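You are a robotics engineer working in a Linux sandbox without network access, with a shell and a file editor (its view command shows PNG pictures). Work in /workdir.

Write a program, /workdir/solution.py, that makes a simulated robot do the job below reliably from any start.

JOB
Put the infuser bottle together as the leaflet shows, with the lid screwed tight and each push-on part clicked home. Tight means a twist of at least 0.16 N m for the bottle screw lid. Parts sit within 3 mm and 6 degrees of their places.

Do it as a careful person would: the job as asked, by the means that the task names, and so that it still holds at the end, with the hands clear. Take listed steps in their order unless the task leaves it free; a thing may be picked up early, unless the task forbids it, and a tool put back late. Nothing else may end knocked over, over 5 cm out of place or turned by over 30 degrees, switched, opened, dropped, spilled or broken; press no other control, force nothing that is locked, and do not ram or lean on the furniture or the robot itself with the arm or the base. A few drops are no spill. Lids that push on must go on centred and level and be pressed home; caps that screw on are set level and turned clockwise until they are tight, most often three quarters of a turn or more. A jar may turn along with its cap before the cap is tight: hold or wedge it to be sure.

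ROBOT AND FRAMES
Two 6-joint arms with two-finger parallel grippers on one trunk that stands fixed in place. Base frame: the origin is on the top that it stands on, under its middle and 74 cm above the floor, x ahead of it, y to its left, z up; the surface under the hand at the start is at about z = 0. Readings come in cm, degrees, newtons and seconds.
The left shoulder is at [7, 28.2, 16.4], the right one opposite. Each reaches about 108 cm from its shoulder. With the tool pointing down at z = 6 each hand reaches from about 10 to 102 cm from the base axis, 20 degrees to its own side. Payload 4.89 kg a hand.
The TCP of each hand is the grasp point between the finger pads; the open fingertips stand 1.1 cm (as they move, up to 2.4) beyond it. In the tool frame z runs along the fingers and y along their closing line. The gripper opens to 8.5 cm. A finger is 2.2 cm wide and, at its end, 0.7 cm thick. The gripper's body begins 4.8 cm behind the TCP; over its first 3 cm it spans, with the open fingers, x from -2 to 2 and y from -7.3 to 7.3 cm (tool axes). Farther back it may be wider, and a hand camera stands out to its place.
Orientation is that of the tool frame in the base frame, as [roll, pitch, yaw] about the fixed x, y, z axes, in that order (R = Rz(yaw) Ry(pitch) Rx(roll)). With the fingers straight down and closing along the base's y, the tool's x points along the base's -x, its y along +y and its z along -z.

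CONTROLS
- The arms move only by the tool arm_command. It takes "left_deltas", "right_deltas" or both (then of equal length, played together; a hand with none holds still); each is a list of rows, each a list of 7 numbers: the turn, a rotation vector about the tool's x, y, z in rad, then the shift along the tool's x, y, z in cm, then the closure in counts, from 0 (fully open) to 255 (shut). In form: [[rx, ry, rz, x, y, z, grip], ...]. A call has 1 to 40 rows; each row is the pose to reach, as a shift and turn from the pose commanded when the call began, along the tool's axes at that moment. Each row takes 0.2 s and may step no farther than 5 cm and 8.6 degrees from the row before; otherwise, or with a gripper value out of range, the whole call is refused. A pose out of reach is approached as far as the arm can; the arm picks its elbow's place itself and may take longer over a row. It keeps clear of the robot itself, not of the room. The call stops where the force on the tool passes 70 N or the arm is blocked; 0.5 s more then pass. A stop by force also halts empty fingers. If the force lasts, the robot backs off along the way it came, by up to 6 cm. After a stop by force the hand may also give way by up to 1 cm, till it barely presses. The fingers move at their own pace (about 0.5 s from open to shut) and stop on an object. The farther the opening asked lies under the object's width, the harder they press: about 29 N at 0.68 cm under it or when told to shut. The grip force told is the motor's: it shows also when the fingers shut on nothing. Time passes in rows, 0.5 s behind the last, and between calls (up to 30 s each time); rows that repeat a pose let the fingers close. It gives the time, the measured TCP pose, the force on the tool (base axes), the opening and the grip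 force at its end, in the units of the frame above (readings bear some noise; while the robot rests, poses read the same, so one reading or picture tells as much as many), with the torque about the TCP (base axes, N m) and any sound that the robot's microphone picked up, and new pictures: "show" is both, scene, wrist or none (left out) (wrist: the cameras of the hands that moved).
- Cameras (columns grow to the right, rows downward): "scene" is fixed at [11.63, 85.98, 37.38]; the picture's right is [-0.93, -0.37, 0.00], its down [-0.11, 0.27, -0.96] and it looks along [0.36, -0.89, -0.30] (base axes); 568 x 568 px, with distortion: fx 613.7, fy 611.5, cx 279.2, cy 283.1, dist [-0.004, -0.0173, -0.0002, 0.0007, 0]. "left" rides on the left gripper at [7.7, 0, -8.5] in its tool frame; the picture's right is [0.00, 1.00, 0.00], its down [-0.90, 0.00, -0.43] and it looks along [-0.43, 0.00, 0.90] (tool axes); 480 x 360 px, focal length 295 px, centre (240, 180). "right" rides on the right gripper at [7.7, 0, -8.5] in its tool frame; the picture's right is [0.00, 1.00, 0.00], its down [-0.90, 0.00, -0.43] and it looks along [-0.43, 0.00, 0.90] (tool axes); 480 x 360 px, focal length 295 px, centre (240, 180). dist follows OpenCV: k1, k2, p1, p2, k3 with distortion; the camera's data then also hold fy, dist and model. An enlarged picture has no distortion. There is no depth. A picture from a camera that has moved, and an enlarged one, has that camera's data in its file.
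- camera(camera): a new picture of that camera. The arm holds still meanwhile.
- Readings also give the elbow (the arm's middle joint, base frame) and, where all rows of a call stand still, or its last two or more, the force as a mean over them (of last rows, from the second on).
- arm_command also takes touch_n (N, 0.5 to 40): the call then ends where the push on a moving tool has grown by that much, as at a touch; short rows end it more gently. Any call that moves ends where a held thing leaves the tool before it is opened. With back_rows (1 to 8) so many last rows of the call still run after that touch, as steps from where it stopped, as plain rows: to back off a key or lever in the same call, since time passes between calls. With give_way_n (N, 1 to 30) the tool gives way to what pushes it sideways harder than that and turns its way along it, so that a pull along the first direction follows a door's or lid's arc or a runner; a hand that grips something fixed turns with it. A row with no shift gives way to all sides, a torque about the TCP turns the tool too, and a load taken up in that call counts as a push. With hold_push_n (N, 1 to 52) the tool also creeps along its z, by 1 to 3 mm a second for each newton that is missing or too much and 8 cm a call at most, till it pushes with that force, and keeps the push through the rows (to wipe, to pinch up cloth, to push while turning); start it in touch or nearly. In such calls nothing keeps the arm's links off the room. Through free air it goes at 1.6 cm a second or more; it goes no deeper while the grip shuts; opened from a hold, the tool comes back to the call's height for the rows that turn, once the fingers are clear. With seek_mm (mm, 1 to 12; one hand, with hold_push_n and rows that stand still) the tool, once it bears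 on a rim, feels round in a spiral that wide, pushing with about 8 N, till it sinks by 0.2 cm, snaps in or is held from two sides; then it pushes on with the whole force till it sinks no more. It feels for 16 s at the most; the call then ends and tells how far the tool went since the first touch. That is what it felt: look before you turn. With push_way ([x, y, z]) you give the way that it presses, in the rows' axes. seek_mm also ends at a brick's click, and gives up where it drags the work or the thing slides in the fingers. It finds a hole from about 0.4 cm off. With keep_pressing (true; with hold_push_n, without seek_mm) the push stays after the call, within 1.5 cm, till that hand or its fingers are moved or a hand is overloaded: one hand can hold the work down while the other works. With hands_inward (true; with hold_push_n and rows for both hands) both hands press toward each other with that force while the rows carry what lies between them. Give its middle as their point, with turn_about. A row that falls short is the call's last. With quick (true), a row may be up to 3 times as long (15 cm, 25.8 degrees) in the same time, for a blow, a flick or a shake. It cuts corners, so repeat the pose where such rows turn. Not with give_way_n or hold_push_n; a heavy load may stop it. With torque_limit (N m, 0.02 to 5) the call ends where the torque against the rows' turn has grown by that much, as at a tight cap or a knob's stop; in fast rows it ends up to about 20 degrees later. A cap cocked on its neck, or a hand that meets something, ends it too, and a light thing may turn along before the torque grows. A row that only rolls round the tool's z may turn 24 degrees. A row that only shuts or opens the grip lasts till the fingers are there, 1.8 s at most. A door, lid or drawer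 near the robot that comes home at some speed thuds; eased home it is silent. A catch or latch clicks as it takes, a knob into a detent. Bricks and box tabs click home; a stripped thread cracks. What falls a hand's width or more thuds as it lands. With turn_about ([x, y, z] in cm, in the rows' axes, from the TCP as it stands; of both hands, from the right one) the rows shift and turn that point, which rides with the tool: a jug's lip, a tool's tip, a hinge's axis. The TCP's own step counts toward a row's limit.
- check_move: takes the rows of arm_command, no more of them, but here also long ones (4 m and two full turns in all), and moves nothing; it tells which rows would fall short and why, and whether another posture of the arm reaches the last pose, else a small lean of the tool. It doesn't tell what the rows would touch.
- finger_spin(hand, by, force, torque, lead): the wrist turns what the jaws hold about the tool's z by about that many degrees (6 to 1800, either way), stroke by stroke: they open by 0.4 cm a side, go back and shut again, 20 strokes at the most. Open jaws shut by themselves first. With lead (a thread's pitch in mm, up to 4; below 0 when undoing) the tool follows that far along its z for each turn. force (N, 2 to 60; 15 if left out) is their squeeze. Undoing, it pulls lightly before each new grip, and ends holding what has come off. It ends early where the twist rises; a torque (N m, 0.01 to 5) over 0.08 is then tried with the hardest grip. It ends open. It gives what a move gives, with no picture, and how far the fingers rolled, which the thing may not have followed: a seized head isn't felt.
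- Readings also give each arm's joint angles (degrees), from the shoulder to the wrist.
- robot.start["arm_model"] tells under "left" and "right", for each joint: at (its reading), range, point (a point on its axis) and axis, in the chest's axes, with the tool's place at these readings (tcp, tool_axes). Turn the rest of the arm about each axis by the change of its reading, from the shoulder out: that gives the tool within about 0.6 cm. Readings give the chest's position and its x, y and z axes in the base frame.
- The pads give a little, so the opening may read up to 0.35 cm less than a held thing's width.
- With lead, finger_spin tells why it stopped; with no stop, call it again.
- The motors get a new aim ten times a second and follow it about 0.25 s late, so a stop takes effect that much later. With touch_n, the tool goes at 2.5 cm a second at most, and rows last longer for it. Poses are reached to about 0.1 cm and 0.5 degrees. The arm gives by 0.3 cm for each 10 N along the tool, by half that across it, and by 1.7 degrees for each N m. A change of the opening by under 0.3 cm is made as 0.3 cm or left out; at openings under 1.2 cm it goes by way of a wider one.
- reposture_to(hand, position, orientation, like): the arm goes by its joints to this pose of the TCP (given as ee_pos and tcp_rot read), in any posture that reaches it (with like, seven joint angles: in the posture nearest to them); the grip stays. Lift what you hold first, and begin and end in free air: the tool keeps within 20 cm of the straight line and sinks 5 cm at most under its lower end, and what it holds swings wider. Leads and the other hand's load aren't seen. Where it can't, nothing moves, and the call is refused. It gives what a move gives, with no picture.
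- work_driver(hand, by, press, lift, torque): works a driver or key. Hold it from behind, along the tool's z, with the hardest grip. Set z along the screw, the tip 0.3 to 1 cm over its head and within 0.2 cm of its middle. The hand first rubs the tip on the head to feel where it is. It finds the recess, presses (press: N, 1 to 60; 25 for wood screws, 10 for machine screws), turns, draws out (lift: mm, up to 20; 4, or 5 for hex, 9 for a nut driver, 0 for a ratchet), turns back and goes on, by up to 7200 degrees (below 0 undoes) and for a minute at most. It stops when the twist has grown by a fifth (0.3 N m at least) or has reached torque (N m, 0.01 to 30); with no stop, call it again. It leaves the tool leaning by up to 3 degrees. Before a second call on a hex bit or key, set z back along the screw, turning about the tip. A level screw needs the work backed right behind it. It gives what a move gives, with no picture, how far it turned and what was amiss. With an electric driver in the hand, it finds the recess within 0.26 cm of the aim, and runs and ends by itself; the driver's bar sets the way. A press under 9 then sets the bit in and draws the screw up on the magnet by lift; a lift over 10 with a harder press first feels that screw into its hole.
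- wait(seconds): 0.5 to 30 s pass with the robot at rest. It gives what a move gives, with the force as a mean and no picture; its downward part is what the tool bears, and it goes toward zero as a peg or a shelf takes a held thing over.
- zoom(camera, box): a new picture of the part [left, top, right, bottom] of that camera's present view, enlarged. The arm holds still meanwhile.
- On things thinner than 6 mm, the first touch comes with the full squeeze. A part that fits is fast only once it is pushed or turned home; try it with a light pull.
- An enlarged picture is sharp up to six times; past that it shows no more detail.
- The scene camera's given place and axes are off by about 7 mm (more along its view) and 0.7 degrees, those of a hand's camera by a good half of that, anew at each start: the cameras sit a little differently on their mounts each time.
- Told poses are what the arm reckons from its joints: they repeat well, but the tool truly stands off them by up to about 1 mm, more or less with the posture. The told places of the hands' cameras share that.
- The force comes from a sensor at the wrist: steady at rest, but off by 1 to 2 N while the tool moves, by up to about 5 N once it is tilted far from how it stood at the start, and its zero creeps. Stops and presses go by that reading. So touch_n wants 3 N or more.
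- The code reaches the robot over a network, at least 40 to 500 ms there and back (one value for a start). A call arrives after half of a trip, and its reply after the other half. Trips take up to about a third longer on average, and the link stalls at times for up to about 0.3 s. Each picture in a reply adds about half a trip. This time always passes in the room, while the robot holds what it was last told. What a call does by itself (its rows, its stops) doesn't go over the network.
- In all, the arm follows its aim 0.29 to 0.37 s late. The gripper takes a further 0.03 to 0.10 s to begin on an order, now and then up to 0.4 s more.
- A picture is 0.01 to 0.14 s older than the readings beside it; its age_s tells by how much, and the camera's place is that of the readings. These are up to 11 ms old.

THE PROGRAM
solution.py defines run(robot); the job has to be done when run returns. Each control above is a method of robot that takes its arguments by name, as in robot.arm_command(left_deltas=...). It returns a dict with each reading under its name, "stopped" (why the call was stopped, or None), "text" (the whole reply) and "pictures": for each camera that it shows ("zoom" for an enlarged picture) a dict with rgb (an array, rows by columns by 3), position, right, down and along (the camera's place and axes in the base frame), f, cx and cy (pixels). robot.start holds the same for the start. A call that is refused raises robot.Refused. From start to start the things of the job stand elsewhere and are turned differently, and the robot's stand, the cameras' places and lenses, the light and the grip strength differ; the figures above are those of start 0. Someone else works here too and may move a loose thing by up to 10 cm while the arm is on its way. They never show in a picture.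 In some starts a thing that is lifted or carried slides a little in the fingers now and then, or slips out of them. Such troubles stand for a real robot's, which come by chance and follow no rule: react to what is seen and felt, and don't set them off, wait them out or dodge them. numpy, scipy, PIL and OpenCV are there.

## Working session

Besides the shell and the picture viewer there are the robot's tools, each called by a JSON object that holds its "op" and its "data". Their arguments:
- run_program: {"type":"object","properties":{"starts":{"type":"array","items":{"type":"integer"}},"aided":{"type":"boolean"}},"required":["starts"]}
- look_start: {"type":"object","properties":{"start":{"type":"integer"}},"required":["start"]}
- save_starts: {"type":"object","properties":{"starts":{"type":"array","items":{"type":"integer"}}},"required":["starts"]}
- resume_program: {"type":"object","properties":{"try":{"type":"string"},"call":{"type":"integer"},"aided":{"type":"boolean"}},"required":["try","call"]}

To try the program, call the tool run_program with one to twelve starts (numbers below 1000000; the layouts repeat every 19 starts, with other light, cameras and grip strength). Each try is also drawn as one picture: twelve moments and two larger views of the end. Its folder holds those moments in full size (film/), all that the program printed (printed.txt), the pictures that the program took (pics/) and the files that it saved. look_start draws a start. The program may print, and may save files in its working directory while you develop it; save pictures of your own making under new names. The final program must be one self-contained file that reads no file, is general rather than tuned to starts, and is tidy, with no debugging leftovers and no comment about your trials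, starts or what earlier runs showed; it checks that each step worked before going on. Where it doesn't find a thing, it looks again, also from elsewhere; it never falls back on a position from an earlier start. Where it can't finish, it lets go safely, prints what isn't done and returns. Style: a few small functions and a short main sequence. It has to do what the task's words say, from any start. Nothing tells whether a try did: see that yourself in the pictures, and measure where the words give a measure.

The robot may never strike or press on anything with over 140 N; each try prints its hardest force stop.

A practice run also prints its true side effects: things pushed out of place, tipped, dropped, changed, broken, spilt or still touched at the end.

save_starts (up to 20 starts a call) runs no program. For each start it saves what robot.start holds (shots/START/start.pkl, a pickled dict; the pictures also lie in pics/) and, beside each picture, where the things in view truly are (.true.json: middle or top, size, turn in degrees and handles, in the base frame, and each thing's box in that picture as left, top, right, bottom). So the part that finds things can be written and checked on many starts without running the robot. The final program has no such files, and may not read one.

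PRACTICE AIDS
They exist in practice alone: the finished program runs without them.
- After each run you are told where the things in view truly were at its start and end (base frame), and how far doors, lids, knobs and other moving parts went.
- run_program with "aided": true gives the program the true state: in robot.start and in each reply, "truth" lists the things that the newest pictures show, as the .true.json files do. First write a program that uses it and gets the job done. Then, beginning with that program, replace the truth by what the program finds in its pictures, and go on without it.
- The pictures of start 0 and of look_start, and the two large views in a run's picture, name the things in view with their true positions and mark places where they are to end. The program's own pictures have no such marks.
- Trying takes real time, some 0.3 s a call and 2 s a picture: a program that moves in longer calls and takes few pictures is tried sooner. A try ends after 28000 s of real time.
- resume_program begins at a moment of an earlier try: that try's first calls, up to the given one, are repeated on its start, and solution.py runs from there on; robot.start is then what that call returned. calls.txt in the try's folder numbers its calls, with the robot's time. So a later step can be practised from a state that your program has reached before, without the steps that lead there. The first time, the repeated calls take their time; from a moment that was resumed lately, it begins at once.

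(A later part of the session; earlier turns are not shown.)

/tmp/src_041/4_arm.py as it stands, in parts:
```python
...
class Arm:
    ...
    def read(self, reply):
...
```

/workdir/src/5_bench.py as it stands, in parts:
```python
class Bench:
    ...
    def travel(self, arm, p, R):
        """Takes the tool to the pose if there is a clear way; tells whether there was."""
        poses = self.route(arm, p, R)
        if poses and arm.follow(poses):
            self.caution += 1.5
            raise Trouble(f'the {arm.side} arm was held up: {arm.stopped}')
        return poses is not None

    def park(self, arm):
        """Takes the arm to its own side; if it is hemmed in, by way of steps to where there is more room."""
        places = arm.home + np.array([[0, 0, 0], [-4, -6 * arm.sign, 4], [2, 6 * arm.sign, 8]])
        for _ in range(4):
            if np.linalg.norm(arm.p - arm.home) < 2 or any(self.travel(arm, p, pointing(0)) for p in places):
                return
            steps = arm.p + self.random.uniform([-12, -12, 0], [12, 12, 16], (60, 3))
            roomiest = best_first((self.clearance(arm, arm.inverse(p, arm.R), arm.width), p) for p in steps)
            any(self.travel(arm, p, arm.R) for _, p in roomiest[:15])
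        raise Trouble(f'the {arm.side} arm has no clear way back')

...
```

```bash
cd /workdir && sed -n 1,380p src/6_steps.py
```

```text
# ---------------------------------------------------------------- finding

RAIL_HEIGHT = 0.75
SIGHT = heading(180, 22)
NEAR_STATIONS = ((39, 33, 0), (39, 11, 0), (31, 11, -20), (33, 33, -20))
FAR_STATIONS = ((42, 52, 0), (32, 52, -15), (48, 22, 0), (30, 0, -30), (30, 22, -30))


def places(bench, part, views, close):
    """The likeliest poses of the part in the views, None among them, with scores; in doubt, it stands."""
    standing, *lying = [rest for rest in part.rests if rest[0] < 179 or part not in (SLEEVE, LOOP, RING)]
    kinds = [([standing], 1), (lying, 0.85 if close else 0.7)]
    if part in (LOOP, STRAINER, RING):
        kinds.append(([(0, standing[1] + RAIL_HEIGHT)], 1))
    found = [(score * weight * 0.5 ** sum(np.linalg.norm(pose.middle - decoy) < 2 for decoy in part.decoys), pose)
             for rests, weight in kinds if rests for score, pose in sightings(part, views, rests, bench.top, close)]
    taken = [other for other in bench.bottle if other.pose and part not in (BODY, SLEEVE)]
    distinct = []
    for score, pose in best_first(found):
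        if all(other.distance(pose.middle) > 0 for other in taken):
            if all(part.distance(pose.middle, other) > 0 for _, other in distinct):
                distinct.append((score, pose))
    return [(0.12 if close else 0.06, None), *distinct[:4]]


def share_out(parts, options):
    """The best-scoring poses for the parts, one or none for each, that don't put one part within another."""
    def worth(choice):
        placed = [(part, pose) for part, (_, pose) in zip(parts, choice) if pose]
        apart = all(part.distance(other.middle, pose) > 0 for (part, pose), (_, other) in permutations(placed, 2))
        return apart * sum(score for score, _ in choice)

    return [pose for _, pose in max(product(*options), key=worth)]


def identify(bench, wanted, views, close=False):
    """Finds the wanted parts in the views, among the loose ones of their colours; tells whether all are shown."""
    for colour in {part.colour for part in wanted}:
        group = [part for part in PARTS if part.colour == colour and (part in wanted or part not in bench.bottle)]
        before = [part.pose for part in group]
        for part in group:
            part.pose = None
        poses = share_out(group, [places(bench, part, views, close) for part in group])
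        for part, pose, old in zip(group, poses, before):
            ousted = old and any(other and part.distance(other.middle, old) < 0 for other in poses)
            part.pose = pose if pose or ousted or part in wanted else old
            if pose and part is BODY:
                part.pose = neck_first(pose, views)
            if pose and part is LOOP:
                part.yaw = handle_direction(views)
    return all(part.pose for part in wanted)


def look_again(bench, part, close):
    """Looks from two sides at where the part was, closely or widely; tells whether it may still be there."""
    last, arm = part.pose, bench.nearer(part.pose.middle)
    distances, size = ((17 + 1.5 * part.size, 36), 1.2 * part.size + 1.5) if close else ((42,), 0)
    arm.opening = 8.5
    stances = [(pointing(azimuth(last.axis) + yaw), distance)
               for distance, yaw in product(distances, (90, 270, 45, 225, 135, 315, 0, 180))]
    views = first(2, (bench.look(arm, last.middle, R, SIGHT, distance, size) for R, distance in stances
                      if in_sight(part, last.middle - R @ SIGHT * distance)))
    found = views and identify(bench, [part], views, close)
    if close and views:
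        part.decoys = [] if found else [*part.decoys, last.middle]
    part.pose = part.pose or last
    return found or not views


def in_sight(part, eye):
    """Whether the other parts leave most of this one in view."""
    points = part.surface(part.pose)[::99]
    return all(hidden(points, eye, other).mean() < 0.2 for other in PARTS if other.pose and other is not part)


def search(bench, part):
    """Looks for a part round about where it was, and then everywhere; tells whether it was found."""
    if part.pose and look_again(bench, part, close=False) and look_again(bench, part, close=True):
        return True
    for stations in (NEAR_STATIONS, FAR_STATIONS):
        if identify(bench, [part], bench.survey(stations)) and look_again(bench, part, close=True):
            return True
    part.pose = None
    return False


def find(bench, part):
    if not search(bench, part):
        raise Trouble(f'the {part.name} is not to be seen')


def take_stock(bench):
    """Finds the board and the parts, and how the cameras sit on the hands."""
    views = bench.survey(NEAR_STATIONS)
    bench.top = Worktop(views)
    for part in (BOOT, BODY):
        if not identify(bench, [part], views):
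            find(bench, part)
    for arm in bench.arms[::-1]:
        if not bench.calibrate(arm):
            find(bench, BOOT)
            if not bench.calibrate(arm):
                raise Trouble(f'the views of the {arm.side} camera do not agree')
    identify(bench, PARTS[1:], views)


# ---------------------------------------------------------------- handling

HANDLE_YAW = -90


class Step:
    """How a part is held and where it goes. Heights count from the part's foot, seat and rim from the boot's.

    guide: the part on the bottle that it is centred on; tips, width, aside: the usual grip, from above;
    flanks: heights for a grip that leans; rim: the height that the fingertips can't pass when it is to drop in;
    enter, squeeze, release: the fingers' openings; press: their opening for pressing on its top.
    """

    def __init__(self, part, guide, seat, tips, width, flanks=None, aside=0.0, rim=None, clicks=False,
                 enter=None, squeeze=None, release=None, press=0.0):
        self.part, self.guide, self.seat, self.tips, self.width = part, guide, seat, tips, width
        self.flanks, self.aside, self.rim, self.clicks = flanks or [part.height / 2], aside, rim, clicks
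        self.enter, self.squeeze = enter or width + 1.2, squeeze or [max(width - 1, 0)]
        self.release, self.press = release or [width + 0.8], press
        self.lean = 30 if part is LOOP else 8


STEPS = [
    Step(BODY, BOOT, seat=0.4, tips=13.4, width=4.45, flanks=[10.5, 11.3, 9, 7.5, 14.2, 5.5], clicks=True, press=3.4),
    Step(SLEEVE, BODY, seat=2.4, tips=3.7, width=0.57, aside=2.72, rim=15.4, press=5.35),
    Step(LOOP, BODY, seat=13.1, tips=0.08, width=5.6, flanks=[0.45], press=4.7),
    Step(BASKET, LOOP, seat=6.9, tips=8.85, width=3.63, flanks=[5.3, 4, 2.5], press=2.8),
    Step(STICK, BASKET, seat=7.3, tips=7.15, width=2.2, flanks=[5, 6.5, 3.5], rim=16.7,
         squeeze=[2.5, 1.75], release=[2.35]),
    Step(STOPPER, STICK, seat=14.46, tips=1.4, width=1.17, flanks=[0.68], rim=16.6, clicks=True,
         squeeze=[1.5, 0.85], release=[1.7]),
    Step(STRAINER, BASKET, seat=16.1, tips=1.05, width=0.99, flanks=[0.66], clicks=True),
    Step(RING, STRAINER, seat=15.7, tips=0.15, width=1.95, rim=16.9, enter=1.25, squeeze=[1.95], release=[1.3],
         press=4.05),
    Step(LID, STRAINER, seat=13.9, tips=2.3, width=5.55, press=3.0),
    Step(SPOUT, LID, seat=18.0, tips=1.4, width=1.41, flanks=[2.3], clicks=True),
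    Step(CAP, SPOUT, seat=18.86, tips=1.3, width=2.3, clicks=True),
]


def unsunk(part):
    """The part's pose, raised if it was seen a little within the board or the top."""
    lowest = part.surface(part.pose)[:, 2].min()
    return part.pose.moved(np.eye(3), UP * max(0, BOARD_TOP * (lowest > BOARD_TOP / 2) - lowest))


class Grasp:
    """A way to take a part where it is: by the hand's yaw against the part, its lean, and a height on the part."""

    def __init__(self, step, yaw, lean, height):
        part, pose = step.part, unsunk(step.part)
        self.style, self.usual, self.tolerance = (yaw, lean, height), pose.tilt < 25 and abs(lean) < step.lean, 0.25
        R = pointing(yaw + (azimuth(-pose.axis) if 25 <= pose.tilt < 165 else part.yaw), lean)
        if pose.tilt < 25 and abs(lean) < 5:
            R = pose.frame @ R
            self.width, self.enter, self.squeeze = step.width, step.enter, step.squeeze
            tips = part.at(step.tips, pose) + R[:, 1] * step.aside
        else:
            point, surface = part.at(height, pose), part.surface(pose)
            self.width = part.girth(height)
            self.squeeze = [self.width - (0.5 if part.size < 2 else 1)]
            if abs(R[:, 1] @ pose.axis) > 0.1 and pose.tilt >= 25 or part in (RING, SLEEVE):
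                across = (surface - point) @ R[:, 1]
                point = point + R[:, 1] * (across.min() + across.max()) / 2
                self.width, self.tolerance, self.squeeze = np.ptp(across), np.ptp(across) - 0.2, [0]
            self.enter, room = self.width + 1.1, point[2] - surface[:, 2].min() - 0.1
            sine, cosine = abs(R[2, 0]) + 1e-6, -R[2, 2]
            depth = min(0.15 * self.width + 0.08 if self.squeeze[0] else 2, room / (sine + cosine))
            raised = max(0, 1.1 - (room - depth * cosine) / sine)
            tips = point + R[:, 2] * depth + R[:, 0] * np.sign(R[2, 0]) * raised
        self.p, self.R = tips - R[:, 2] * fingertip(min(self.width, 8.5)), R
        self.above = self.p + R[:, 2] * min(((part.surface(pose) - self.p) @ R[:, 2]).min() - 5, -3)
        self.held = pose.moved(R.T, -self.p @ R)


def landings(part, held, width):
    """Ways to set down a part that is so held with the hand clear of the top, the most upright first.

    Each is the part's tilt, the upward direction in the tool's frame, and the height of the part's middle.
    """
    balls, surface = hand_balls(width), part.surface(held)
    pivot, fingers = unit([0, 1, 0] - held.axis * held.axis[1]), balls[:, 3] < 1
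    tilts = [*part.tipping * np.array([0, 0.3, 0.6, 0.75]), *(tilt for tilt, _ in part.rests[1:])]
    for tilt, side in product(tilts, (1, -1)):
        up = turn(pivot * side * np.radians(tilt)) @ held.axis
        heights = balls[:, :3] @ up - balls[:, 3]
        floor = min(heights[fingers].min(), (surface @ up).min()) - 0.1
        if up[2] < -0.1 and heights[~fingers].min() - floor > 0.9 and (surface @ up).min() - floor < 0.6:
            yield tilt, up, held.middle @ up - floor


def grasp_kinds(step):
    """Lists of ways to take the part as it lies, from the best kind to the last resort."""
    part, tilt = step.part, step.part.pose.tilt
    if tilt < 25:
        yaws = [yaw for yaw in range(0, 360, 15) if part is not LOOP or abs(wrapped(2 * yaw)) <= 90]
        for slant in (0, 4, 15, 25, 35, 45):
            yield [Grasp(step, yaw, lean, step.flanks[0]) for yaw, lean in product(yaws, {slant, -slant})]
        return
    yaws, leans = range(0, 360, 30), (0, 12, -12, 25, -25, 35, -35, 45, -45, 54, -54, 62, -62)
    square = [Grasp(step, *style) for style in product((0, 180) if tilt < 165 else yaws, leans, step.flanks)]
    ends = [next(landings(part, grasp.held, grasp.width), [180])[0] for grasp in square]
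    for low, high in ((0, part.tipping), (part.tipping, tilt - 20), (max(part.tipping, tilt - 20), 181)):
        yield [grasp for grasp, end in zip(square, ends) if low <= end < high]
    askew = [Grasp(step, yaw, lean, part.height / 2) for yaw, lean in product(yaws, leans[:9])]
    yield [grasp for grasp in askew if grasp.enter < 8.5]


def weigh(bench, step, arm, grasp):
    """How good a grasp is with this arm, mostly by the room that it leaves; None if it leaves none."""
    part, height = step.part, grasp.style[2]
    stops = [arm.inverse(p, grasp.R) for p in np.linspace(grasp.p, grasp.above, 3)]
    if part is LOOP and grasp.usual:
        stops.append(arm.inverse(BODY.at(22), turn(UP * np.radians(HANDLE_YAW - part.yaw)) @ grasp.R))
    room = min(bench.clearance(arm, joints, grasp.enter, [part], alone=True) for joints in stops)
    if room < 0.05:
        return None
    strain = np.abs(stops[0] - [25, 15, 115, 130, 90, 0]).max() / 60
    drawback = abs(grasp.held.tilt - 135) / 10 + 0.4 * abs(height - step.flanks[0]) if part.pose.tilt >= 25 else 0
    across = max(0, -arm.sign * grasp.p[1]) / 10
    return 4 * min(room, 1.5) - strain - drawback - across + 0.3 * bench.random.random(), arm, grasp


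def plan_grasp(bench, step):
    """The best arm and grasp to take the part with."""
    refused = Counter()
    for grasps in grasp_kinds(step):
        options = filter(None, (weigh(bench, step, arm, grasp) for arm, grasp in product(bench.arms, grasps)))
        for _, arm, grasp in best_first(options):
            if refused[arm, grasp.style[1]] < 6:
                bench.park(bench.other(arm))
                arm.opening = grasp.enter
                poses = bench.route(arm, grasp.above, grasp.R)
                if poses and arm.allows(poses + [(grasp.p + grasp.R[:, 2] * 0.3, grasp.R)]):
                    return arm, grasp
                refused[arm, grasp.style[1]] += 1
    raise Trouble(f'no hand can get at the {step.part.name}')


def make_sure(bench, part):
    """Looks closely at a part that does not stand, and at the stopper, which from afar looks like the spout."""
    doubtful = part.pose and (part.pose.tilt > 5 or part is STOPPER) and not on_bottle(part)
    if not part.pose or doubtful and not look_again(bench, part, close=True):
        find(bench, part)


def on_bottle(part):
    return np.linalg.norm((part.pose.middle - BOOT.pose.middle)[:2]) < BOOT.radius


def approach(bench, step):
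    """Brings a hand over the part and sees exactly where the part is; returns the arm and the way to take it."""
    part = step.part
    make_sure(bench, part)
    for _ in range(4):
        arm, grasp = plan_grasp(bench, step)
        expected, views = part.pose, bench.look_round(arm, part, grasp.above, grasp.R, 1)
        refit(part, views, loosely(0.4, 0.3, 6), loosely(0.6, 0.8, 6))
        if fit(part, views[-1:], loosely(0.03, 0.03, 0.3)) < 0.2:
            part.pose = expected
            find(bench, part)
        elif np.linalg.norm(part.pose.middle - expected.middle) < 1.2 and angle(part.pose.axis, expected.axis) < 12:
            fit(part, views, loosely(0.1, 0.1, 2))
            if part.pose.tilt < 4:
                part.pose = Pose(part.pose.middle)
                fit(part, views, loosely(0.1, 0.1, 0))
            return arm, Grasp(step, *grasp.style)
    raise Trouble(f'the {part.name} is not where it seemed to be')


def pick(arm, part, grasp):
    """Closes the hand on the part and lifts it."""
    arm.go(grasp.above + grasp.R[:, 2] * 2, grasp.R)
    if arm.feel(grasp.p, 0.4) < 0.25:
        arm.go(grasp.p, grasp.R)
        arm.grip(*grasp.squeeze)
        if abs(arm.width - grasp.width) < grasp.tolerance:
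            arm.loose = grasp.enter
            arm.hold(part)
            arm.lift(4)
            return
        arm.grip(grasp.enter)
    arm.go(grasp.above, grasp.R)
    raise Trouble(f'the fingers missed the {part.name}')


def check_load(arm):
    """Sees how the part sits in the fingers, where it may have slid, and returns the view."""
    part, pose, (x, y, z) = arm.load, arm.load.pose, arm.R.T
    view = arm.view(pose.middle, 6 if part is LOOP else part.size + 1)
    pivot = np.cross(y, pose.middle - arm.p - z * (fingertip(arm.width) - 0.4))
    doubt = np.array([[*0.06 * x, 0, 0, 0], [*0.05 * y, 0, 0, 0], [*0.15 * z, 0, 0, 0], [*0.03 * pivot, *0.03 * y]])
    scales = np.array([[1, 1, 1, 1], [1, 1, 4, 1], [4, 1, 4, 4]])
    score, seen = refit(part, [view], *(doubt * scales[..., None])), part.pose
    if score < 0.15 and part is RING and arm.opening > 1:
        arm.lose_load()
    slid = score > 0.15 and (np.linalg.norm(seen.middle - pose.middle) > 0.2 or angle(seen.axis, pose.axis) > 2.5)
    part.pose = seen if slid else pose
    arm.hold(part)
    return view


def placing(arm, pose, yaw=0.0):
    """The tool's pose that puts the held part in that pose, turned by yaw from how the hand stands."""
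    R = turn(UP * np.radians(yaw)) @ swing(arm.load.pose.axis, pose.axis) @ arm.R
    return pose.middle - R @ arm.held.middle, R


def free_spots(bench, part):
    """Places on the board with room round them, the nearer ones first."""
    x, y = np.meshgrid(np.arange(-11, 9, 2), np.arange(-33, 34, 3))
    spots = np.column_stack([x.ravel(), y.ravel(), 0 * x.ravel()]) + [*bench.top.centre, BOARD_TOP]
    gaps = [other.distance(spots) - 3 - 5 * (other is BOOT) for other in PARTS if other.pose and other is not part]
    room = np.min(gaps + [cdist(spots, bench.top.fittings).min(axis=1), spots[:, 0] - 24], axis=0) - part.radius
    return spots[np.argsort(np.linalg.norm(spots - part.pose.middle, axis=1) / 10 - np.minimum(room, 4))][:12]


def put_down(bench, arm):
    """Sets the held part on a free spot of the board: upright, or else with its top pointing away from the bottle."""
    bench.park(bench.other(arm))
    for (_, up, rise), spot in product(landings(arm.load, arm.held, arm.width), free_spots(bench, arm.load)):
        options, outward = [], np.sign(spot[1] - BOOT.pose.middle[1])
        for yaw in np.radians(range(0, 360, 20)):
            R = turn(UP * yaw) @ swing(arm.R @ up, UP) @ arm.R
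            p = spot + UP * rise - R @ arm.held.middle
            room = min(bench.clearance(arm, arm.inverse(p + shift, R), arm.loose) for shift in (UP, -5 * R[:, 2]))
            if room > 1:
                options.append((min(room, 4) + 3 * outward * R[1] @ arm.held.axis, p, R))
        for _, p, R in best_first(options)[:2]:
            if bench.travel(arm, p + UP * 1.5, R):
                return set_down(arm, arm.held.moved(R, p))
    raise Trouble(f'there is no room to put the {arm.load.name} down')


def set_down(arm, pose):
    """Lowers the held part till it touches in this pose, and eases the fingers off it."""
    part = arm.load
    check_load(arm)
    p, R = placing(arm, pose)
    arm.go(p + UP * 0.8, R)
    arm.feel(p - UP * 0.6, 0.1)
    let_go(arm, *arm.width + np.sign(arm.loose - arm.width) * np.array([-0.1, 0.3]), arm.loose)
    arm.back_off(min(part.height, 4) + 2)
    if part is LOOP:
        part.yaw = handle_direction([arm.view(part.pose.middle, 6.5)])


def let_go(arm, *openings):
    arm.load = None
    arm.grip(*openings)


# ---------------------------------------------------------------- assembling


def seat_of(step):
    """The pose that the part has on the bottle."""
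    return Pose([*step.guide.pose.middle[:2], BOARD_TOP + step.seat + step.part.height / 2])


def bottle_top(bench):
    return max(part.at(part.height)[2] for part in bench.bottle)


def move_bottle(bench, shift):
    for part in bench.bottle:
        part.pose = Pose(part.pose.middle + shift * [1, 1, 0])


def locate_bottle(bench, guide, views):
    """Sees exactly where the bottle stands, by one of its parts."""
    before = guide.pose
```

```bash
cd /workdir && sed -n 381,760p src/6_steps.py; cat dev/hooks.py; cat dev/build.py
```

```text
    refit(guide, views, loosely(0.12, 0.05, 0), loosely(0.5, 0.05, 0))
    score = fit(guide, views, loosely(0.06, 0.05, 0))
    seen, guide.pose = guide.pose, before
    if score < 0.2:
        raise Trouble('the bottle is not where it was')
    move_bottle(bench, seen.middle - before.middle)


def find_bottle(bench, views):
    """Finds the bottle in wide views, in case it was moved: where its parts' colours fill their surfaces best."""
    shifts = np.array([(x, y, 0) for x, y in product(np.arange(-32, 33) * 0.4, repeat=2)])
    votes = np.zeros(len(shifts))
    for view, part in product(views, {BOOT, SLEEVE, LOOP, STRAINER, LID} & {*bench.bottle}):
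        points = part.surface(part.pose)[::41]
        for other in bench.bottle:
            points = points[~hidden(points, view.eye, other) | (other is BODY)]
        if len(points):
            found = sample(view.mask(part.colour), view.project(points[:, None] + shifts))
            votes += (found - 0.3).sum(axis=0) * view.shows(part.pose.middle + shifts)
    for other in (SLEEVE, BASKET, LID):
        if other.pose and other not in bench.bottle:
            votes[other.distance(BOOT.pose.middle + shifts) < BOOT.radius] = 0
    far = np.linalg.norm(shifts, axis=1) > 0.9
    if votes[far].max() > max(1.15 * votes[~far].max(), 0):
        move_bottle(bench, shifts[np.argmax(votes)])


def carry_over(bench, arm, step):
    """Brings the held part over the bottle, upright and centred."""
    part, seat, options = step.part, seat_of(step), []
    lift = UP * (bottle_top(bench) + 2.2 - part.at(0, seat)[2])
    for yaw in [HANDLE_YAW - part.yaw] if part is LOOP else range(-180, 180, 15):
        p, R = placing(arm, seat, yaw)
        joints = arm.inverse(p + lift, R)
        if bench.clearance(arm, joints, arm.width) > 0.5:
            options.append((abs(joints[5] - (150 * arm.sign if part is LID else arm.joints[5])), p + lift, R))
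    if not options:
        raise Trouble(f'there is no room over the bottle for the {part.name}')
    _, p, R = min(options, key=lambda option: option[0])
    locate_bottle(bench, step.guide, bench.look_round(arm, step.guide, p, R, 2))
    view = check_load(arm)
    if angle(-arm.R[:, 2], part.pose.axis) > step.lean:
        raise Trouble(f'the {part.name} has turned in the fingers')
    amiss = wrapped(HANDLE_YAW - handle_direction([view])) if part is LOOP else 0
    p, R = placing(arm, seat_of(step), amiss if abs(amiss) < 20 else 0)
    arm.go(p + lift - UP * 1.2, R)


def sinks_in(arm, step, target, R, tolerance):
    """Feels the held part down till the tool is at the target; if it catches higher up, lifts it off again."""
    arm.go(np.array([*target[:2], arm.p[2]]), R)
    arm.feel(target - UP * (0 if step.part is STICK else 0.15), 0.15)
    if step.part is LID and arm.p[2] > target[2] + tolerance:
        arm.stay(8, hold_push_n=6, seek_mm=3)
    if arm.p[2] > target[2] + tolerance:
        arm.lift(0.9)
        return False
    if step.rim:
        arm.go(np.array([*target[:2], arm.p[2] + 0.03]), R)
    return True


def lower(arm, step):
    """Lowers the held part into its place; if it catches, tries a little aside, and last where it went deepest."""
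    start, R, tried = arm.p, arm.R, []
    end = placing(arm, seat_of(step))[0] + UP * (0.8 if step.part is LID else 0)
    if step.rim:
        end[2] = BOARD_TOP + step.rim + fingertip(arm.width)
    for distance, yaw in [(0, 0), *product([0.08], range(0, 360, 90)), *product([0.16], range(30, 390, 60))]:
        if sinks_in(arm, step, end + distance * heading(yaw), R, 0.32):
            return
        tried.append((-arm.p[2], end + distance * heading(yaw)))
    if not sinks_in(arm, step, best_first(tried)[0][1], R, 0.5):
        arm.go(start + UP, R)
        raise Trouble(f'the {step.part.name} does not go in')


def push(arm, forces):
    """Presses harder and harder until something clicks."""
    clicks = arm.clicks
    for force in forces:
        arm.stay(8, hold_push_n=force, push_way=(-arm.R[2]).tolist())
        if arm.clicks > clicks:
            return


def touch_top(arm, step, aside=0.0, yaw=0.0):
    """Sets the fingertips on the part's top; tells whether it is there."""
    top = step.part.at(step.part.height, seat_of(step)) + UP * fingertip(step.press) + aside
    R = turn(UP * np.radians(yaw)) @ swing(arm.R[:, 2], -UP) @ arm.R
    arm.go(np.array([*arm.p[:2], max(top[2] + 3, arm.p[2])]), arm.R)
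    arm.grip(step.press)
    arm.go(np.array([*top[:2], arm.p[2]]), R)
    return arm.feel(top - UP * 0.5, 0.15) > 0.1


def press(bench, arm, step):
    if touch_top(arm, step):
        push(arm, (14, 22, 30, 36) if step.clicks else (8,))


def press_round(bench, arm, step):
    """Presses the seal ring down all round, since one side of it may hang on the strainer."""
    for yaw in np.copysign([0, 60, 60], arm.roll):
        if touch_top(arm, step, yaw=yaw):
            push(arm, [8])


def centre_stick(bench, arm, step):
    """Shifts the ice stick to the middle of the basket, twisting it to and fro so that it slides and doesn't tip."""
    shift = (BASKET.pose.middle - (STICK.pose or BASKET.pose).middle) * [1, 1, 0]
    if touch_top(arm, step, -shift / 2):
        arm.stay(4, hold_push_n=4)
        axis = UP * (1 if arm.roll > 0 else -1)
        arm.follow([(arm.p + shift * k, turn(axis * (1.5 - abs(3 * k - 1.5))) @ arm.R)
                    for k in np.linspace(0, 1, 25)[1:]], hold_push_n=4)


def reach_round(bench, arm, point, lean, spot, way):
    """Leans the open hand toward the bottle, where a way (in, down) takes this spot of the tool to the point."""
    for yaw in (135, 125, 145, 155, 115, 170, 100, 190, 80):
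        R = pointing(180 - yaw * arm.sign, -lean)
        p = point - R @ spot
        start = p - R[:, 2] * way[0] + UP * way[1]
        if bench.clearance(arm, arm.inverse(p, R), arm.opening, [*bench.bottle, SLEEVE]) > 0.5:
            if bench.travel(arm, start, R):
                return p
    raise Trouble(f'the {arm.side} hand has no room beside the bottle')


def stroke_down(bench, arm, step):
    """Strokes the sleeve down the body with the lower corners of the fingers."""
    arm.grip(step.press)
    top = SLEEVE.at(SLEEVE.height, seat_of(step))
    arm.feel(reach_round(bench, arm, top, 55, [-1.1, 0, fingertip(step.press)], (0, 11)), 0.5, force=15)
    arm.grip(8.5)
    arm.back_off(7)


def hold_bottle(bench, arm):
    """Grips the bottle from the side, between the sleeve and the loop."""
    arm.opening = 8.5
    p = reach_round(bench, arm, BODY.at(9.1), 84, [0, 0, 0], (8, 0))
    arm.steadying = True
    if arm.feel(p, 0.4) < 0.3:
        arm.grip(6.5, 5.8, 5.3, 4.0)
    if abs(arm.width - 5.15) > 0.3:
        raise Trouble('the bottle could not be held')


def release_bottle(arm):
    arm.grip(5.0, 5.6, 8.5)
    arm.back_off(8)
    arm.steadying = False


def twist(arm, degrees, step, **options):
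    """Turns the hand clockwise about the lid's axis."""
    axis = LID.pose.middle
    turns = [turn(-UP * a) for a in np.radians(np.linspace(0, degrees, int(abs(degrees) / step) + 2)[1:])]
    return arm.follow([(axis + T @ (arm.p - axis), T @ arm.R) for T in turns], **options)


def screw_tight(arm, step):
    """Turns the lid, a wrist's sweep at a time and slowly once it is snug, until it takes 0.25 N m."""
    arm.stay(4, hold_push_n=6)
    slack = arm.moment[2]
    for _ in range(40):
        if arm.roll > 164:
            let_go(arm, 6.6)
            twist(arm, -165 - arm.roll, 8)
            arm.grip(*step.squeeze)
            arm.hold(LID)
            arm.stay(4, hold_push_n=6)
        elif arm.stopped or arm.moment[2] - slack > 0.12:
            twist(arm, 4, 2, hold_push_n=6)
        else:
            twist(arm, min(120, 168 - arm.roll), 8, hold_push_n=6, torque_limit=0.15)
        if arm.moment[2] - slack > 0.25:
            if LID.pose.middle[2] < seat_of(step).middle[2] + 0.35:
                return
            break
    arm.read(arm.robot.finger_spin(hand=arm.side, by=-900, force=25, lead=-4))
    arm.grip(*step.squeeze)
    arm.lift(4)
    raise Trouble('the lid does not screw down tight')


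def rise_clear(bench, arm, step):
    arm.lift(max(bottle_top(bench), BOARD_TOP + step.seat + step.part.height) + 5.5 - arm.p[2])


def is_seated(bench, arm, step):
    """Looks whether the part sits in its place; it keeps the pose in which it is seen on the bottle."""
    part = step.part
    part.pose = seat = seat_of(step)
    rise_clear(bench, arm, step)
    arm.opening = 8.5
    over = np.array([*seat.middle[:2], arm.p[2]]), swing(arm.R[:, 2], -UP) @ arm.R
    views = bench.look_round(arm, part, *over, 0 if part is SLEEVE else 1)
    if refit(part, views, loosely(0.2, 0.2, 3), loosely(0.1, 0.2, 6), loosely(0.3, 1, 6), rise=0.6) < 0.17:
        part.pose = None
        return False
    if part is LOOP:
        part.yaw = handle_direction([arm.view(seat.middle, 6.5)])
    miss = part.pose.middle - seat.middle
    if part is STICK and abs(miss[2]) < 0.4:
        return stick_is_centred(bench, step, views)
    return abs(miss[2]) < 0.25 and np.linalg.norm(miss) < 0.7 and part.pose.tilt < 5


def stick_is_centred(bench, step, views):
    locate_bottle(bench, BASKET, views)
    STICK.pose = seat = seat_of(step)
    for doubt in (0.2, 0.06):
        fit(STICK, views, loosely(doubt, 0.05, 0))
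    return np.linalg.norm((STICK.pose.middle - seat.middle)[:2]) < 0.2


def settle(bench, arm, step, clicks):
    """Tells whether the part is home, heard to click or seen in its place, after pressing on it if need be."""
    falls_home = not step.clicks and step.part is not RING
    for presses in range(3):
        if presses:
            {SLEEVE: stroke_down, STICK: centre_stick, RING: press_round}.get(step.part, press)(bench, arm, step)
        if arm.clicks > clicks or (presses or falls_home) and is_seated(bench, arm, step):
            return True
    return False


def mount(bench, step):
    """Puts the part on the bottle, or else somewhere better to take it from; tells whether it is on."""
    part, (arm, grasp) = step.part, approach(bench, step)
    pick(arm, part, grasp)
    if not grasp.usual:
        put_down(bench, arm)
        return False
    if part is LID:
        bench.park(arm)
        hold_bottle(bench, bench.other(arm))
    carry_over(bench, arm, step)
    clicks = arm.clicks
    lower(arm, step)
    if part is LID:
        screw_tight(arm, step)
    elif step.clicks and not step.rim and arm.clicks == clicks:
        push(arm, (14, 22))
    let_go(arm, *step.release)
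    if part is not LID and not settle(bench, arm, step, clicks):
        raise Trouble(f'the {part.name} does not sit right')
    rise_clear(bench, arm, step)
    free_hands(bench)
    return True


def free_hands(bench):
    for arm in bench.arms:
        if arm.steadying:
            release_bottle(arm)
    for arm in bench.arms:
        if arm.load:
            put_down(bench, arm)


def look_on_bottle(bench, step):
    """Looks for the part on top of the bottle; unless it shows there askew or aside, it may be in its place."""
    part, seat, rise = step.part, seat_of(step), bottle_top(bench) - BOARD_TOP
    arm = bench.nearer(seat.middle)
    views = first(2, (bench.look(arm, BOOT.at(rise + 1), pointing(yaw), SIGHT, 24, part.size + 3)
                      for yaw in (90, -90, 0, 45, -45)))
    rests = [*((tilt, height + rise) for tilt, height in part.rests), (0, seat.middle[2] - BOARD_TOP)]
    part.pose = best_first([(0.15, seat), *sightings(part, views, rests, bench.top, True)])[0][1]


def recover(bench, step):
    """Frees the hands and looks anew where everything is; tells whether the part is in its place after all."""
    part = step.part
    free_hands(bench)
    views = bench.survey(NEAR_STATIONS)
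    find_bottle(bench, views)
    identify(bench, PARTS[len(bench.bottle):], views)
    if not search(bench, part):
        look_on_bottle(bench, step)
    if part.pose.tilt > 15 or np.linalg.norm((part.pose.middle - seat_of(step).middle)[:2]) > 0.7:
        return False
    arm = bench.nearer(BOOT.pose.middle)
    if not bench.travel(arm, BOOT.at(32), pointing(0)):
        raise Trouble(f'the {arm.side} arm has no clear way to the bottle')
    seated = settle(bench, arm, step, arm.clicks)
    rise_clear(bench, arm, step)
    return seated


def complete(bench, step):
    """Keeps at a step until its part is on the bottle."""
    action = mount
    for _ in range(14):
        try:
            if action(bench, step):
                seat = seat_of(step)
                step.part.pose = Pose([*(step.part.pose or seat).middle[:2], seat.middle[2]])
                bench.bottle.append(step.part)
                return
            action = mount
        except Trouble as trouble:
            print(trouble)
            action = recover
    raise Trouble(f'the {step.part.name} could not be fitted')


def see_handle(bench, arm):
    """Looks by how much the carry loop's handle is turned from where it should stand."""
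    arm.opening, middle = 8.5, LOOP.pose.middle + heading(LOOP.yaw) + UP
    views = first(2, (bench.look(arm, middle, pointing(yaw), heading(180, 12), 30, 6.5)
                      for yaw in (0, 90, -90, 45, -45)))
    locate_bottle(bench, LID, views)
    LOOP.pose = Pose([*LID.pose.middle[:2], LOOP.pose.middle[2]])
    LOOP.yaw = handle_direction(views)
    return wrapped(LOOP.yaw - HANDLE_YAW)


def align_handle(bench):
    """Leads the carry loop's handle back between the fingers if it has turned along with the lid."""
    for _ in range(6):
        arm = bench.nearer(handle_pose().middle)
        amiss = see_handle(bench, arm)
        if abs(amiss) < 3.5:
            return
        arm.opening, R = 4.2, pointing(LOOP.yaw + 180)
        p = handle_pose().middle + heading(LOOP.yaw) * 0.5 + UP * (fingertip(2.7) - 0.3)
        if bench.travel(arm, p + UP * 10, R):
            if arm.feel(p, 0.4) < 0.3:
                arm.grip(2.7)
                twist(arm, np.clip(amiss + np.sign(amiss), -45, 45), 3)
                arm.grip(4.2)
            arm.lift(10)
    raise Trouble('the handle of the carry loop does not stand as the leaflet shows')


def withdraw(bench):
    """Lets go of everything and takes both hands away."""
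    for action, subject in ((free_hands, bench), *((bench.park, arm) for arm in bench.arms)):
        try:
            action(subject)
        except Trouble as trouble:
            print(trouble)


def run(robot):
    bench = Bench(robot)
    try:
        take_stock(bench)
        for step in STEPS:
            complete(bench, step)
        align_handle(bench)
        print('the bottle is assembled')
    except Trouble as trouble:
        print(f'{trouble}; not fitted:', ', '.join(part.name for part in PARTS if part not in bench.bottle) or 'none')
    withdraw(bench)


# ================================================================ practice hooks (not in the final program)
import pickle as _pk, time as _tm, traceback as _tb
np.set_printoptions(precision=2, suppress=True, linewidth=200)
_N = {'bottle boot':BOOT,'bottle body':BODY,'grip sleeve':SLEEVE,'carry loop':LOOP,'infuser basket':BASKET,'ice stick':STICK,'ice stick stopper':STOPPER,'strainer':STRAINER,'seal ring':RING,'bottle screw lid':LID,'drinking spout':SPOUT,'spout cap':CAP}
_T, _S, _REC = {}, dict(calls=0, clock=0, depth=0, bench=None, view=0), []
class _Robot:
    def __init__(s, r): s.r, s.start, s.Refused = r, r.start, r.Refused
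    def __getattr__(s, name):
        def call(**kw):
            rep = getattr(s.r, name)(**kw)
            _S['calls'] += 1; _S['clock'] = rep.get('clock', _S['clock'])
            if _S['calls'] > 1500 or _S['clock'] > 3000 or _tm.process_time() > 1200: raise RuntimeError('watchdog')
            if name == 'zoom':
                for t in rep.get('truth') or []:
                    if t['name'] in _N: _T[_N[t['name']].name] = t
            if name == 'check_move':
                for k in rep:
                    if 'fall short' in k and rep[k]: _say('check:', rep[k][:40], '...', rep[k][rep[k].find('(') :][:110])
            if name == 'arm_command':
                side = 'left' if 'left_deltas' in kw else 'right'
                opts = {k: v for k, v in kw.items() if 'deltas' not in k}
                rows = kw[side + '_deltas']; still = len(rows) == 3 and np.abs(np.array(rows)[:, :6]).max() < 1e-6
                if still: opts['grip'] = round(8.5 * (1 - rows[0][6] / 255), 2); opts['gf'] = rep[side + '_grip_force']
                opts.pop('push_way', 0)
                if rep['stopped'] or rep.get('heard') or opts:
                    w = rep[side + '_width']
                    _say(' ', side[0], opts, 'p', np.array(rep[side + '_ee_pos']), 'tip %.2f' % (rep[side + '_ee_pos'][2] - fingertip(w)), 'w', w, 'F', rep[side + '_wrist_force'], 'Mz', rep[side + '_moment'][2], 'j6', rep[side + '_joint angles'][6], (rep['stopped'] or '')[:60], rep.get('heard') or '')
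            return rep
        return call
_LOG = open('log.txt', 'w')
def _say(*a): print('[%d %.0fs]' % (_S['calls'], _S['clock']) + ' ' * _S['depth'], *a, file=_LOG, flush=True)
def _err(part):
    t = _T.get(part.name)
    if not part.pose: return 'none' + (f" true {t['centre']} tilt {t['tilt']}" if t else '')
    s = f'{part.pose.middle} tilt {part.pose.tilt:.1f}'
    if t:
        c = np.array(t['centre'], float)
        if part is LOOP: c = c - 1.5 * heading(t['yaw']) - [0, 0, .1]
        s += f" err {part.pose.middle - c} true tilt {t['tilt']}"
        if part is LOOP: s += f" yaw {part.yaw} true {t['yaw']}"
        elif part.pose.tilt > 20: s += f" az {azimuth(part.pose.axis):.0f} true yaw {t['yaw']}"
    return s
def _trace(name, quiet=False):
    f = globals()[name]
    def g(*a, **k):
        parts = [x.part if isinstance(x, Step) else x for x in (*a, *[y[0] for y in a if isinstance(y, list) and len(y) == 1]) if isinstance(x, (Step, Part))] or [x.load for x in a if isinstance(x, Arm) and x.load]
        if not quiet: _say('>', name, *[p.name for p in parts], *[x.side for x in a if isinstance(x, Arm)])
        _S['depth'] += 1
        try: r = f(*a, **k)
        except Trouble as e:
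            _S['depth'] -= 1; _say('!', name, e); raise
        _S['depth'] -= 1
        if name == 'identify' and len(a[1]) > 1:
            for p in a[1]:
                if p.name in _T and not (p.pose and p.pose.tilt < 5 and _T[p.name]['tilt'] < 5 and np.linalg.norm(p.pose.middle - _T[p.name]['centre']) < .4 + 1.6 * (p is LOOP)): _say('= seen', p.name, _err(p), 'true', _T[p.name]['centre'])
        elif quiet: _say('=', name, *[p.name + ' ' + _err(p) for p in parts[:1]], '->', (r[0].side, r[1].style, 'w %.2f' % r[1].width) if isinstance(r, tuple) else '' if isinstance(r, View) else r)
        return r
    globals()[name] = g
_fit0, _view0 = fit, Arm.view
def _view(arm, *a):
    v = _view0(arm, *a); v.n = _S['view']; _S['view'] += 1; v.truth = dict(_T); return v
Arm.view = _view
_init0 = View.__init__
def _init(s, arm, picture):
    _init0(s, arm, picture); s.pic = picture
View.__init__ = _init
def fit(part, views, doubt):
    import sys
    who = sys._getframe(1).f_code.co_name
    if who == 'refit': who = sys._getframe(2).f_code.co_name
    before = {p.name: (p.pose.middle, p.pose.axis) for p in PARTS if p.pose}
    r = _fit0(part, views, doubt)
    if who == 'sightings' and any(f.name == 'look_again' for f in _tb.extract_stack()) and r > 0.25:
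        _say('cand', part.name, 'score %.2f' % r, 'lik %.2f' % np.mean([likeness(part, part.pose, v, .3)[0] for v in views]), _err(part))
    if who not in ('sightings', 'fit_mount'):
        _say('fit', who, part.name, [v.n for v in views], 'score %.2f' % r, 'moved', part.pose.middle - before[part.name][0], _err(part))
    if who != 'fit_mount':
        for v in views:
            if not hasattr(v, 'kept'):
                v.kept = 1
                _REC.append(dict(n=v.n, who=who, part=part.name, poses=before, side=v.arm.side, p=v.p, R=v.R, w=float(v.width), eye=v.arm.eye, lens=v.arm.lens, truth=v.truth,
                                 pic=dict(f=v.pic['f'], cx=v.pic['cx'], cy=v.pic['cy'], png=cv2.imencode('.png', v.pic['rgb'])[1])))
    return r
_hd0 = handle_direction
def handle_direction(views):
    r = _hd0(views); _say('handle', r, 'true', _T.get('carry loop', {}).get('yaw')); return r
for _n in TRACE.split(): _trace(_n)
for _n in QUIET.split(): _trace(_n, True)
_mount0, _stock0, _run0 = mount, take_stock, run
def _dump(bench):
    st = dict(poses={p.name: p.pose and (p.pose.middle, p.pose.axis) for p in PARTS}, bottle=[p.name for p in bench.bottle], yaw=LOOP.yaw, top=bench.top.__dict__,
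              arms=[(a.eye, a.lens, a.opening) for a in bench.arms], start={k: bench.arms[0].robot.start[k] for k in ('arm_model',)}, f=bench.arms[0].f)
    _pk.dump(st, open('state_%d.pkl' % _S['calls'], 'wb'))
def mount(bench, step):
    _dump(bench)
    r = _mount0(bench, step)
    if r and step.part is STICK and 'ice stick' not in _T: _say('STICK off %.2f' % np.hypot(*(STICK.pose.middle - BASKET.pose.middle)[:2]))
    if r and step.part is STICK and 'ice stick' in _T:
        _say('STICK off %.2f' % np.hypot(*(STICK.pose.middle - BASKET.pose.middle)[:2]), 'true', np.subtract(_T['ice stick']['centre'], _T['basket']['centre'])[:2])
    return r
def take_stock(bench):
    if not RESUME:
        _stock0(bench)
        for a in bench.arms: _say('mount', a.side, a.eye)
        return
    st = _S['state']; byname = {p.name: p for p in PARTS}
    for n, q in st['poses'].items(): byname[n].pose = q and Pose(*q)
    LOOP.yaw = st.get('yaw', -90)
    bench.bottle = [byname[n] for n in st['bottle']]
    bench.top = Worktop.__new__(Worktop); bench.top.__dict__.update(st['top'])
    for a, (a.eye, a.lens, a.opening) in ((a, x) for a, x in zip(bench.arms, st['arms'])): pass
    STEPS[:] = [s for s in STEPS if s.part not in bench.bottle]
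def run(robot):
    r = _Robot(robot)
    if RESUME:
        st = _S['state'] = _pk.loads(bytes.fromhex(RESUME)); _S['calls'] = st['calls']
        z = np.zeros(3)
        r.start = {**robot.start, **st['start'], 'pictures': {s: dict(f=st['f'], position=z, right=z, down=z, along=z) for s in ('left', 'right')}}
    t = _tm.process_time()
    try: _run0(r)
    except Exception as e: _say(_tb.format_exc() if not isinstance(e, Trouble) else ''); print('EXC', repr(e))
    finally:
        _pk.dump(_REC, open('views.pkl', 'wb')); _say('END cpu %.0f' % (_tm.process_time() - t))
"""python dev/build.py [final | RUNDIR CALL] [extra.py]"""
import sys,glob,pickle,os
src=''.join(open(f).read() for f in sorted(glob.glob('/workdir/src/*.py')))
args=[a for a in sys.argv[1:] if not a.endswith('.py')]; extra=[a for a in sys.argv[1:] if a.endswith('.py')]
if args!=['final']:
    res=''
    if args:
        st=pickle.load(open(f'{args[0]}/state_{args[1]}.pkl','rb')); st['calls']=int(args[1]); res=pickle.dumps(st).hex()
    src+=f'\nRESUME={res!r}\n'+open('/workdir/dev/trace.txt').read()+open('/workdir/dev/hooks.py').read()+''.join(open(e).read() for e in extra)
compile(src,'solution.py','exec')
open('/workdir/solution.py','w').write(src); print(len(src.splitlines()),'lines')
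```

```bash
cd /workdir && python - <<'E'
import re
f='src/5_bench.py'; s=open(f).read()
old="""            any(self.travel(arm, p, arm.R) for _, p in roomiest[:15])
"""
new="""            for _, p in roomiest[:15]:
                if self.travel(arm, p, arm.R):
                    break
"""
assert old in s
open(f,'w').write(s.replace(old,new))
E
python dev/build.py final && python dev/lint.py; python dev/build.py; cp -r src /tmp/src_045
```

```text
1564 lines
unused globals set()
unused attrs set()
1564 lines
1693 lines
```

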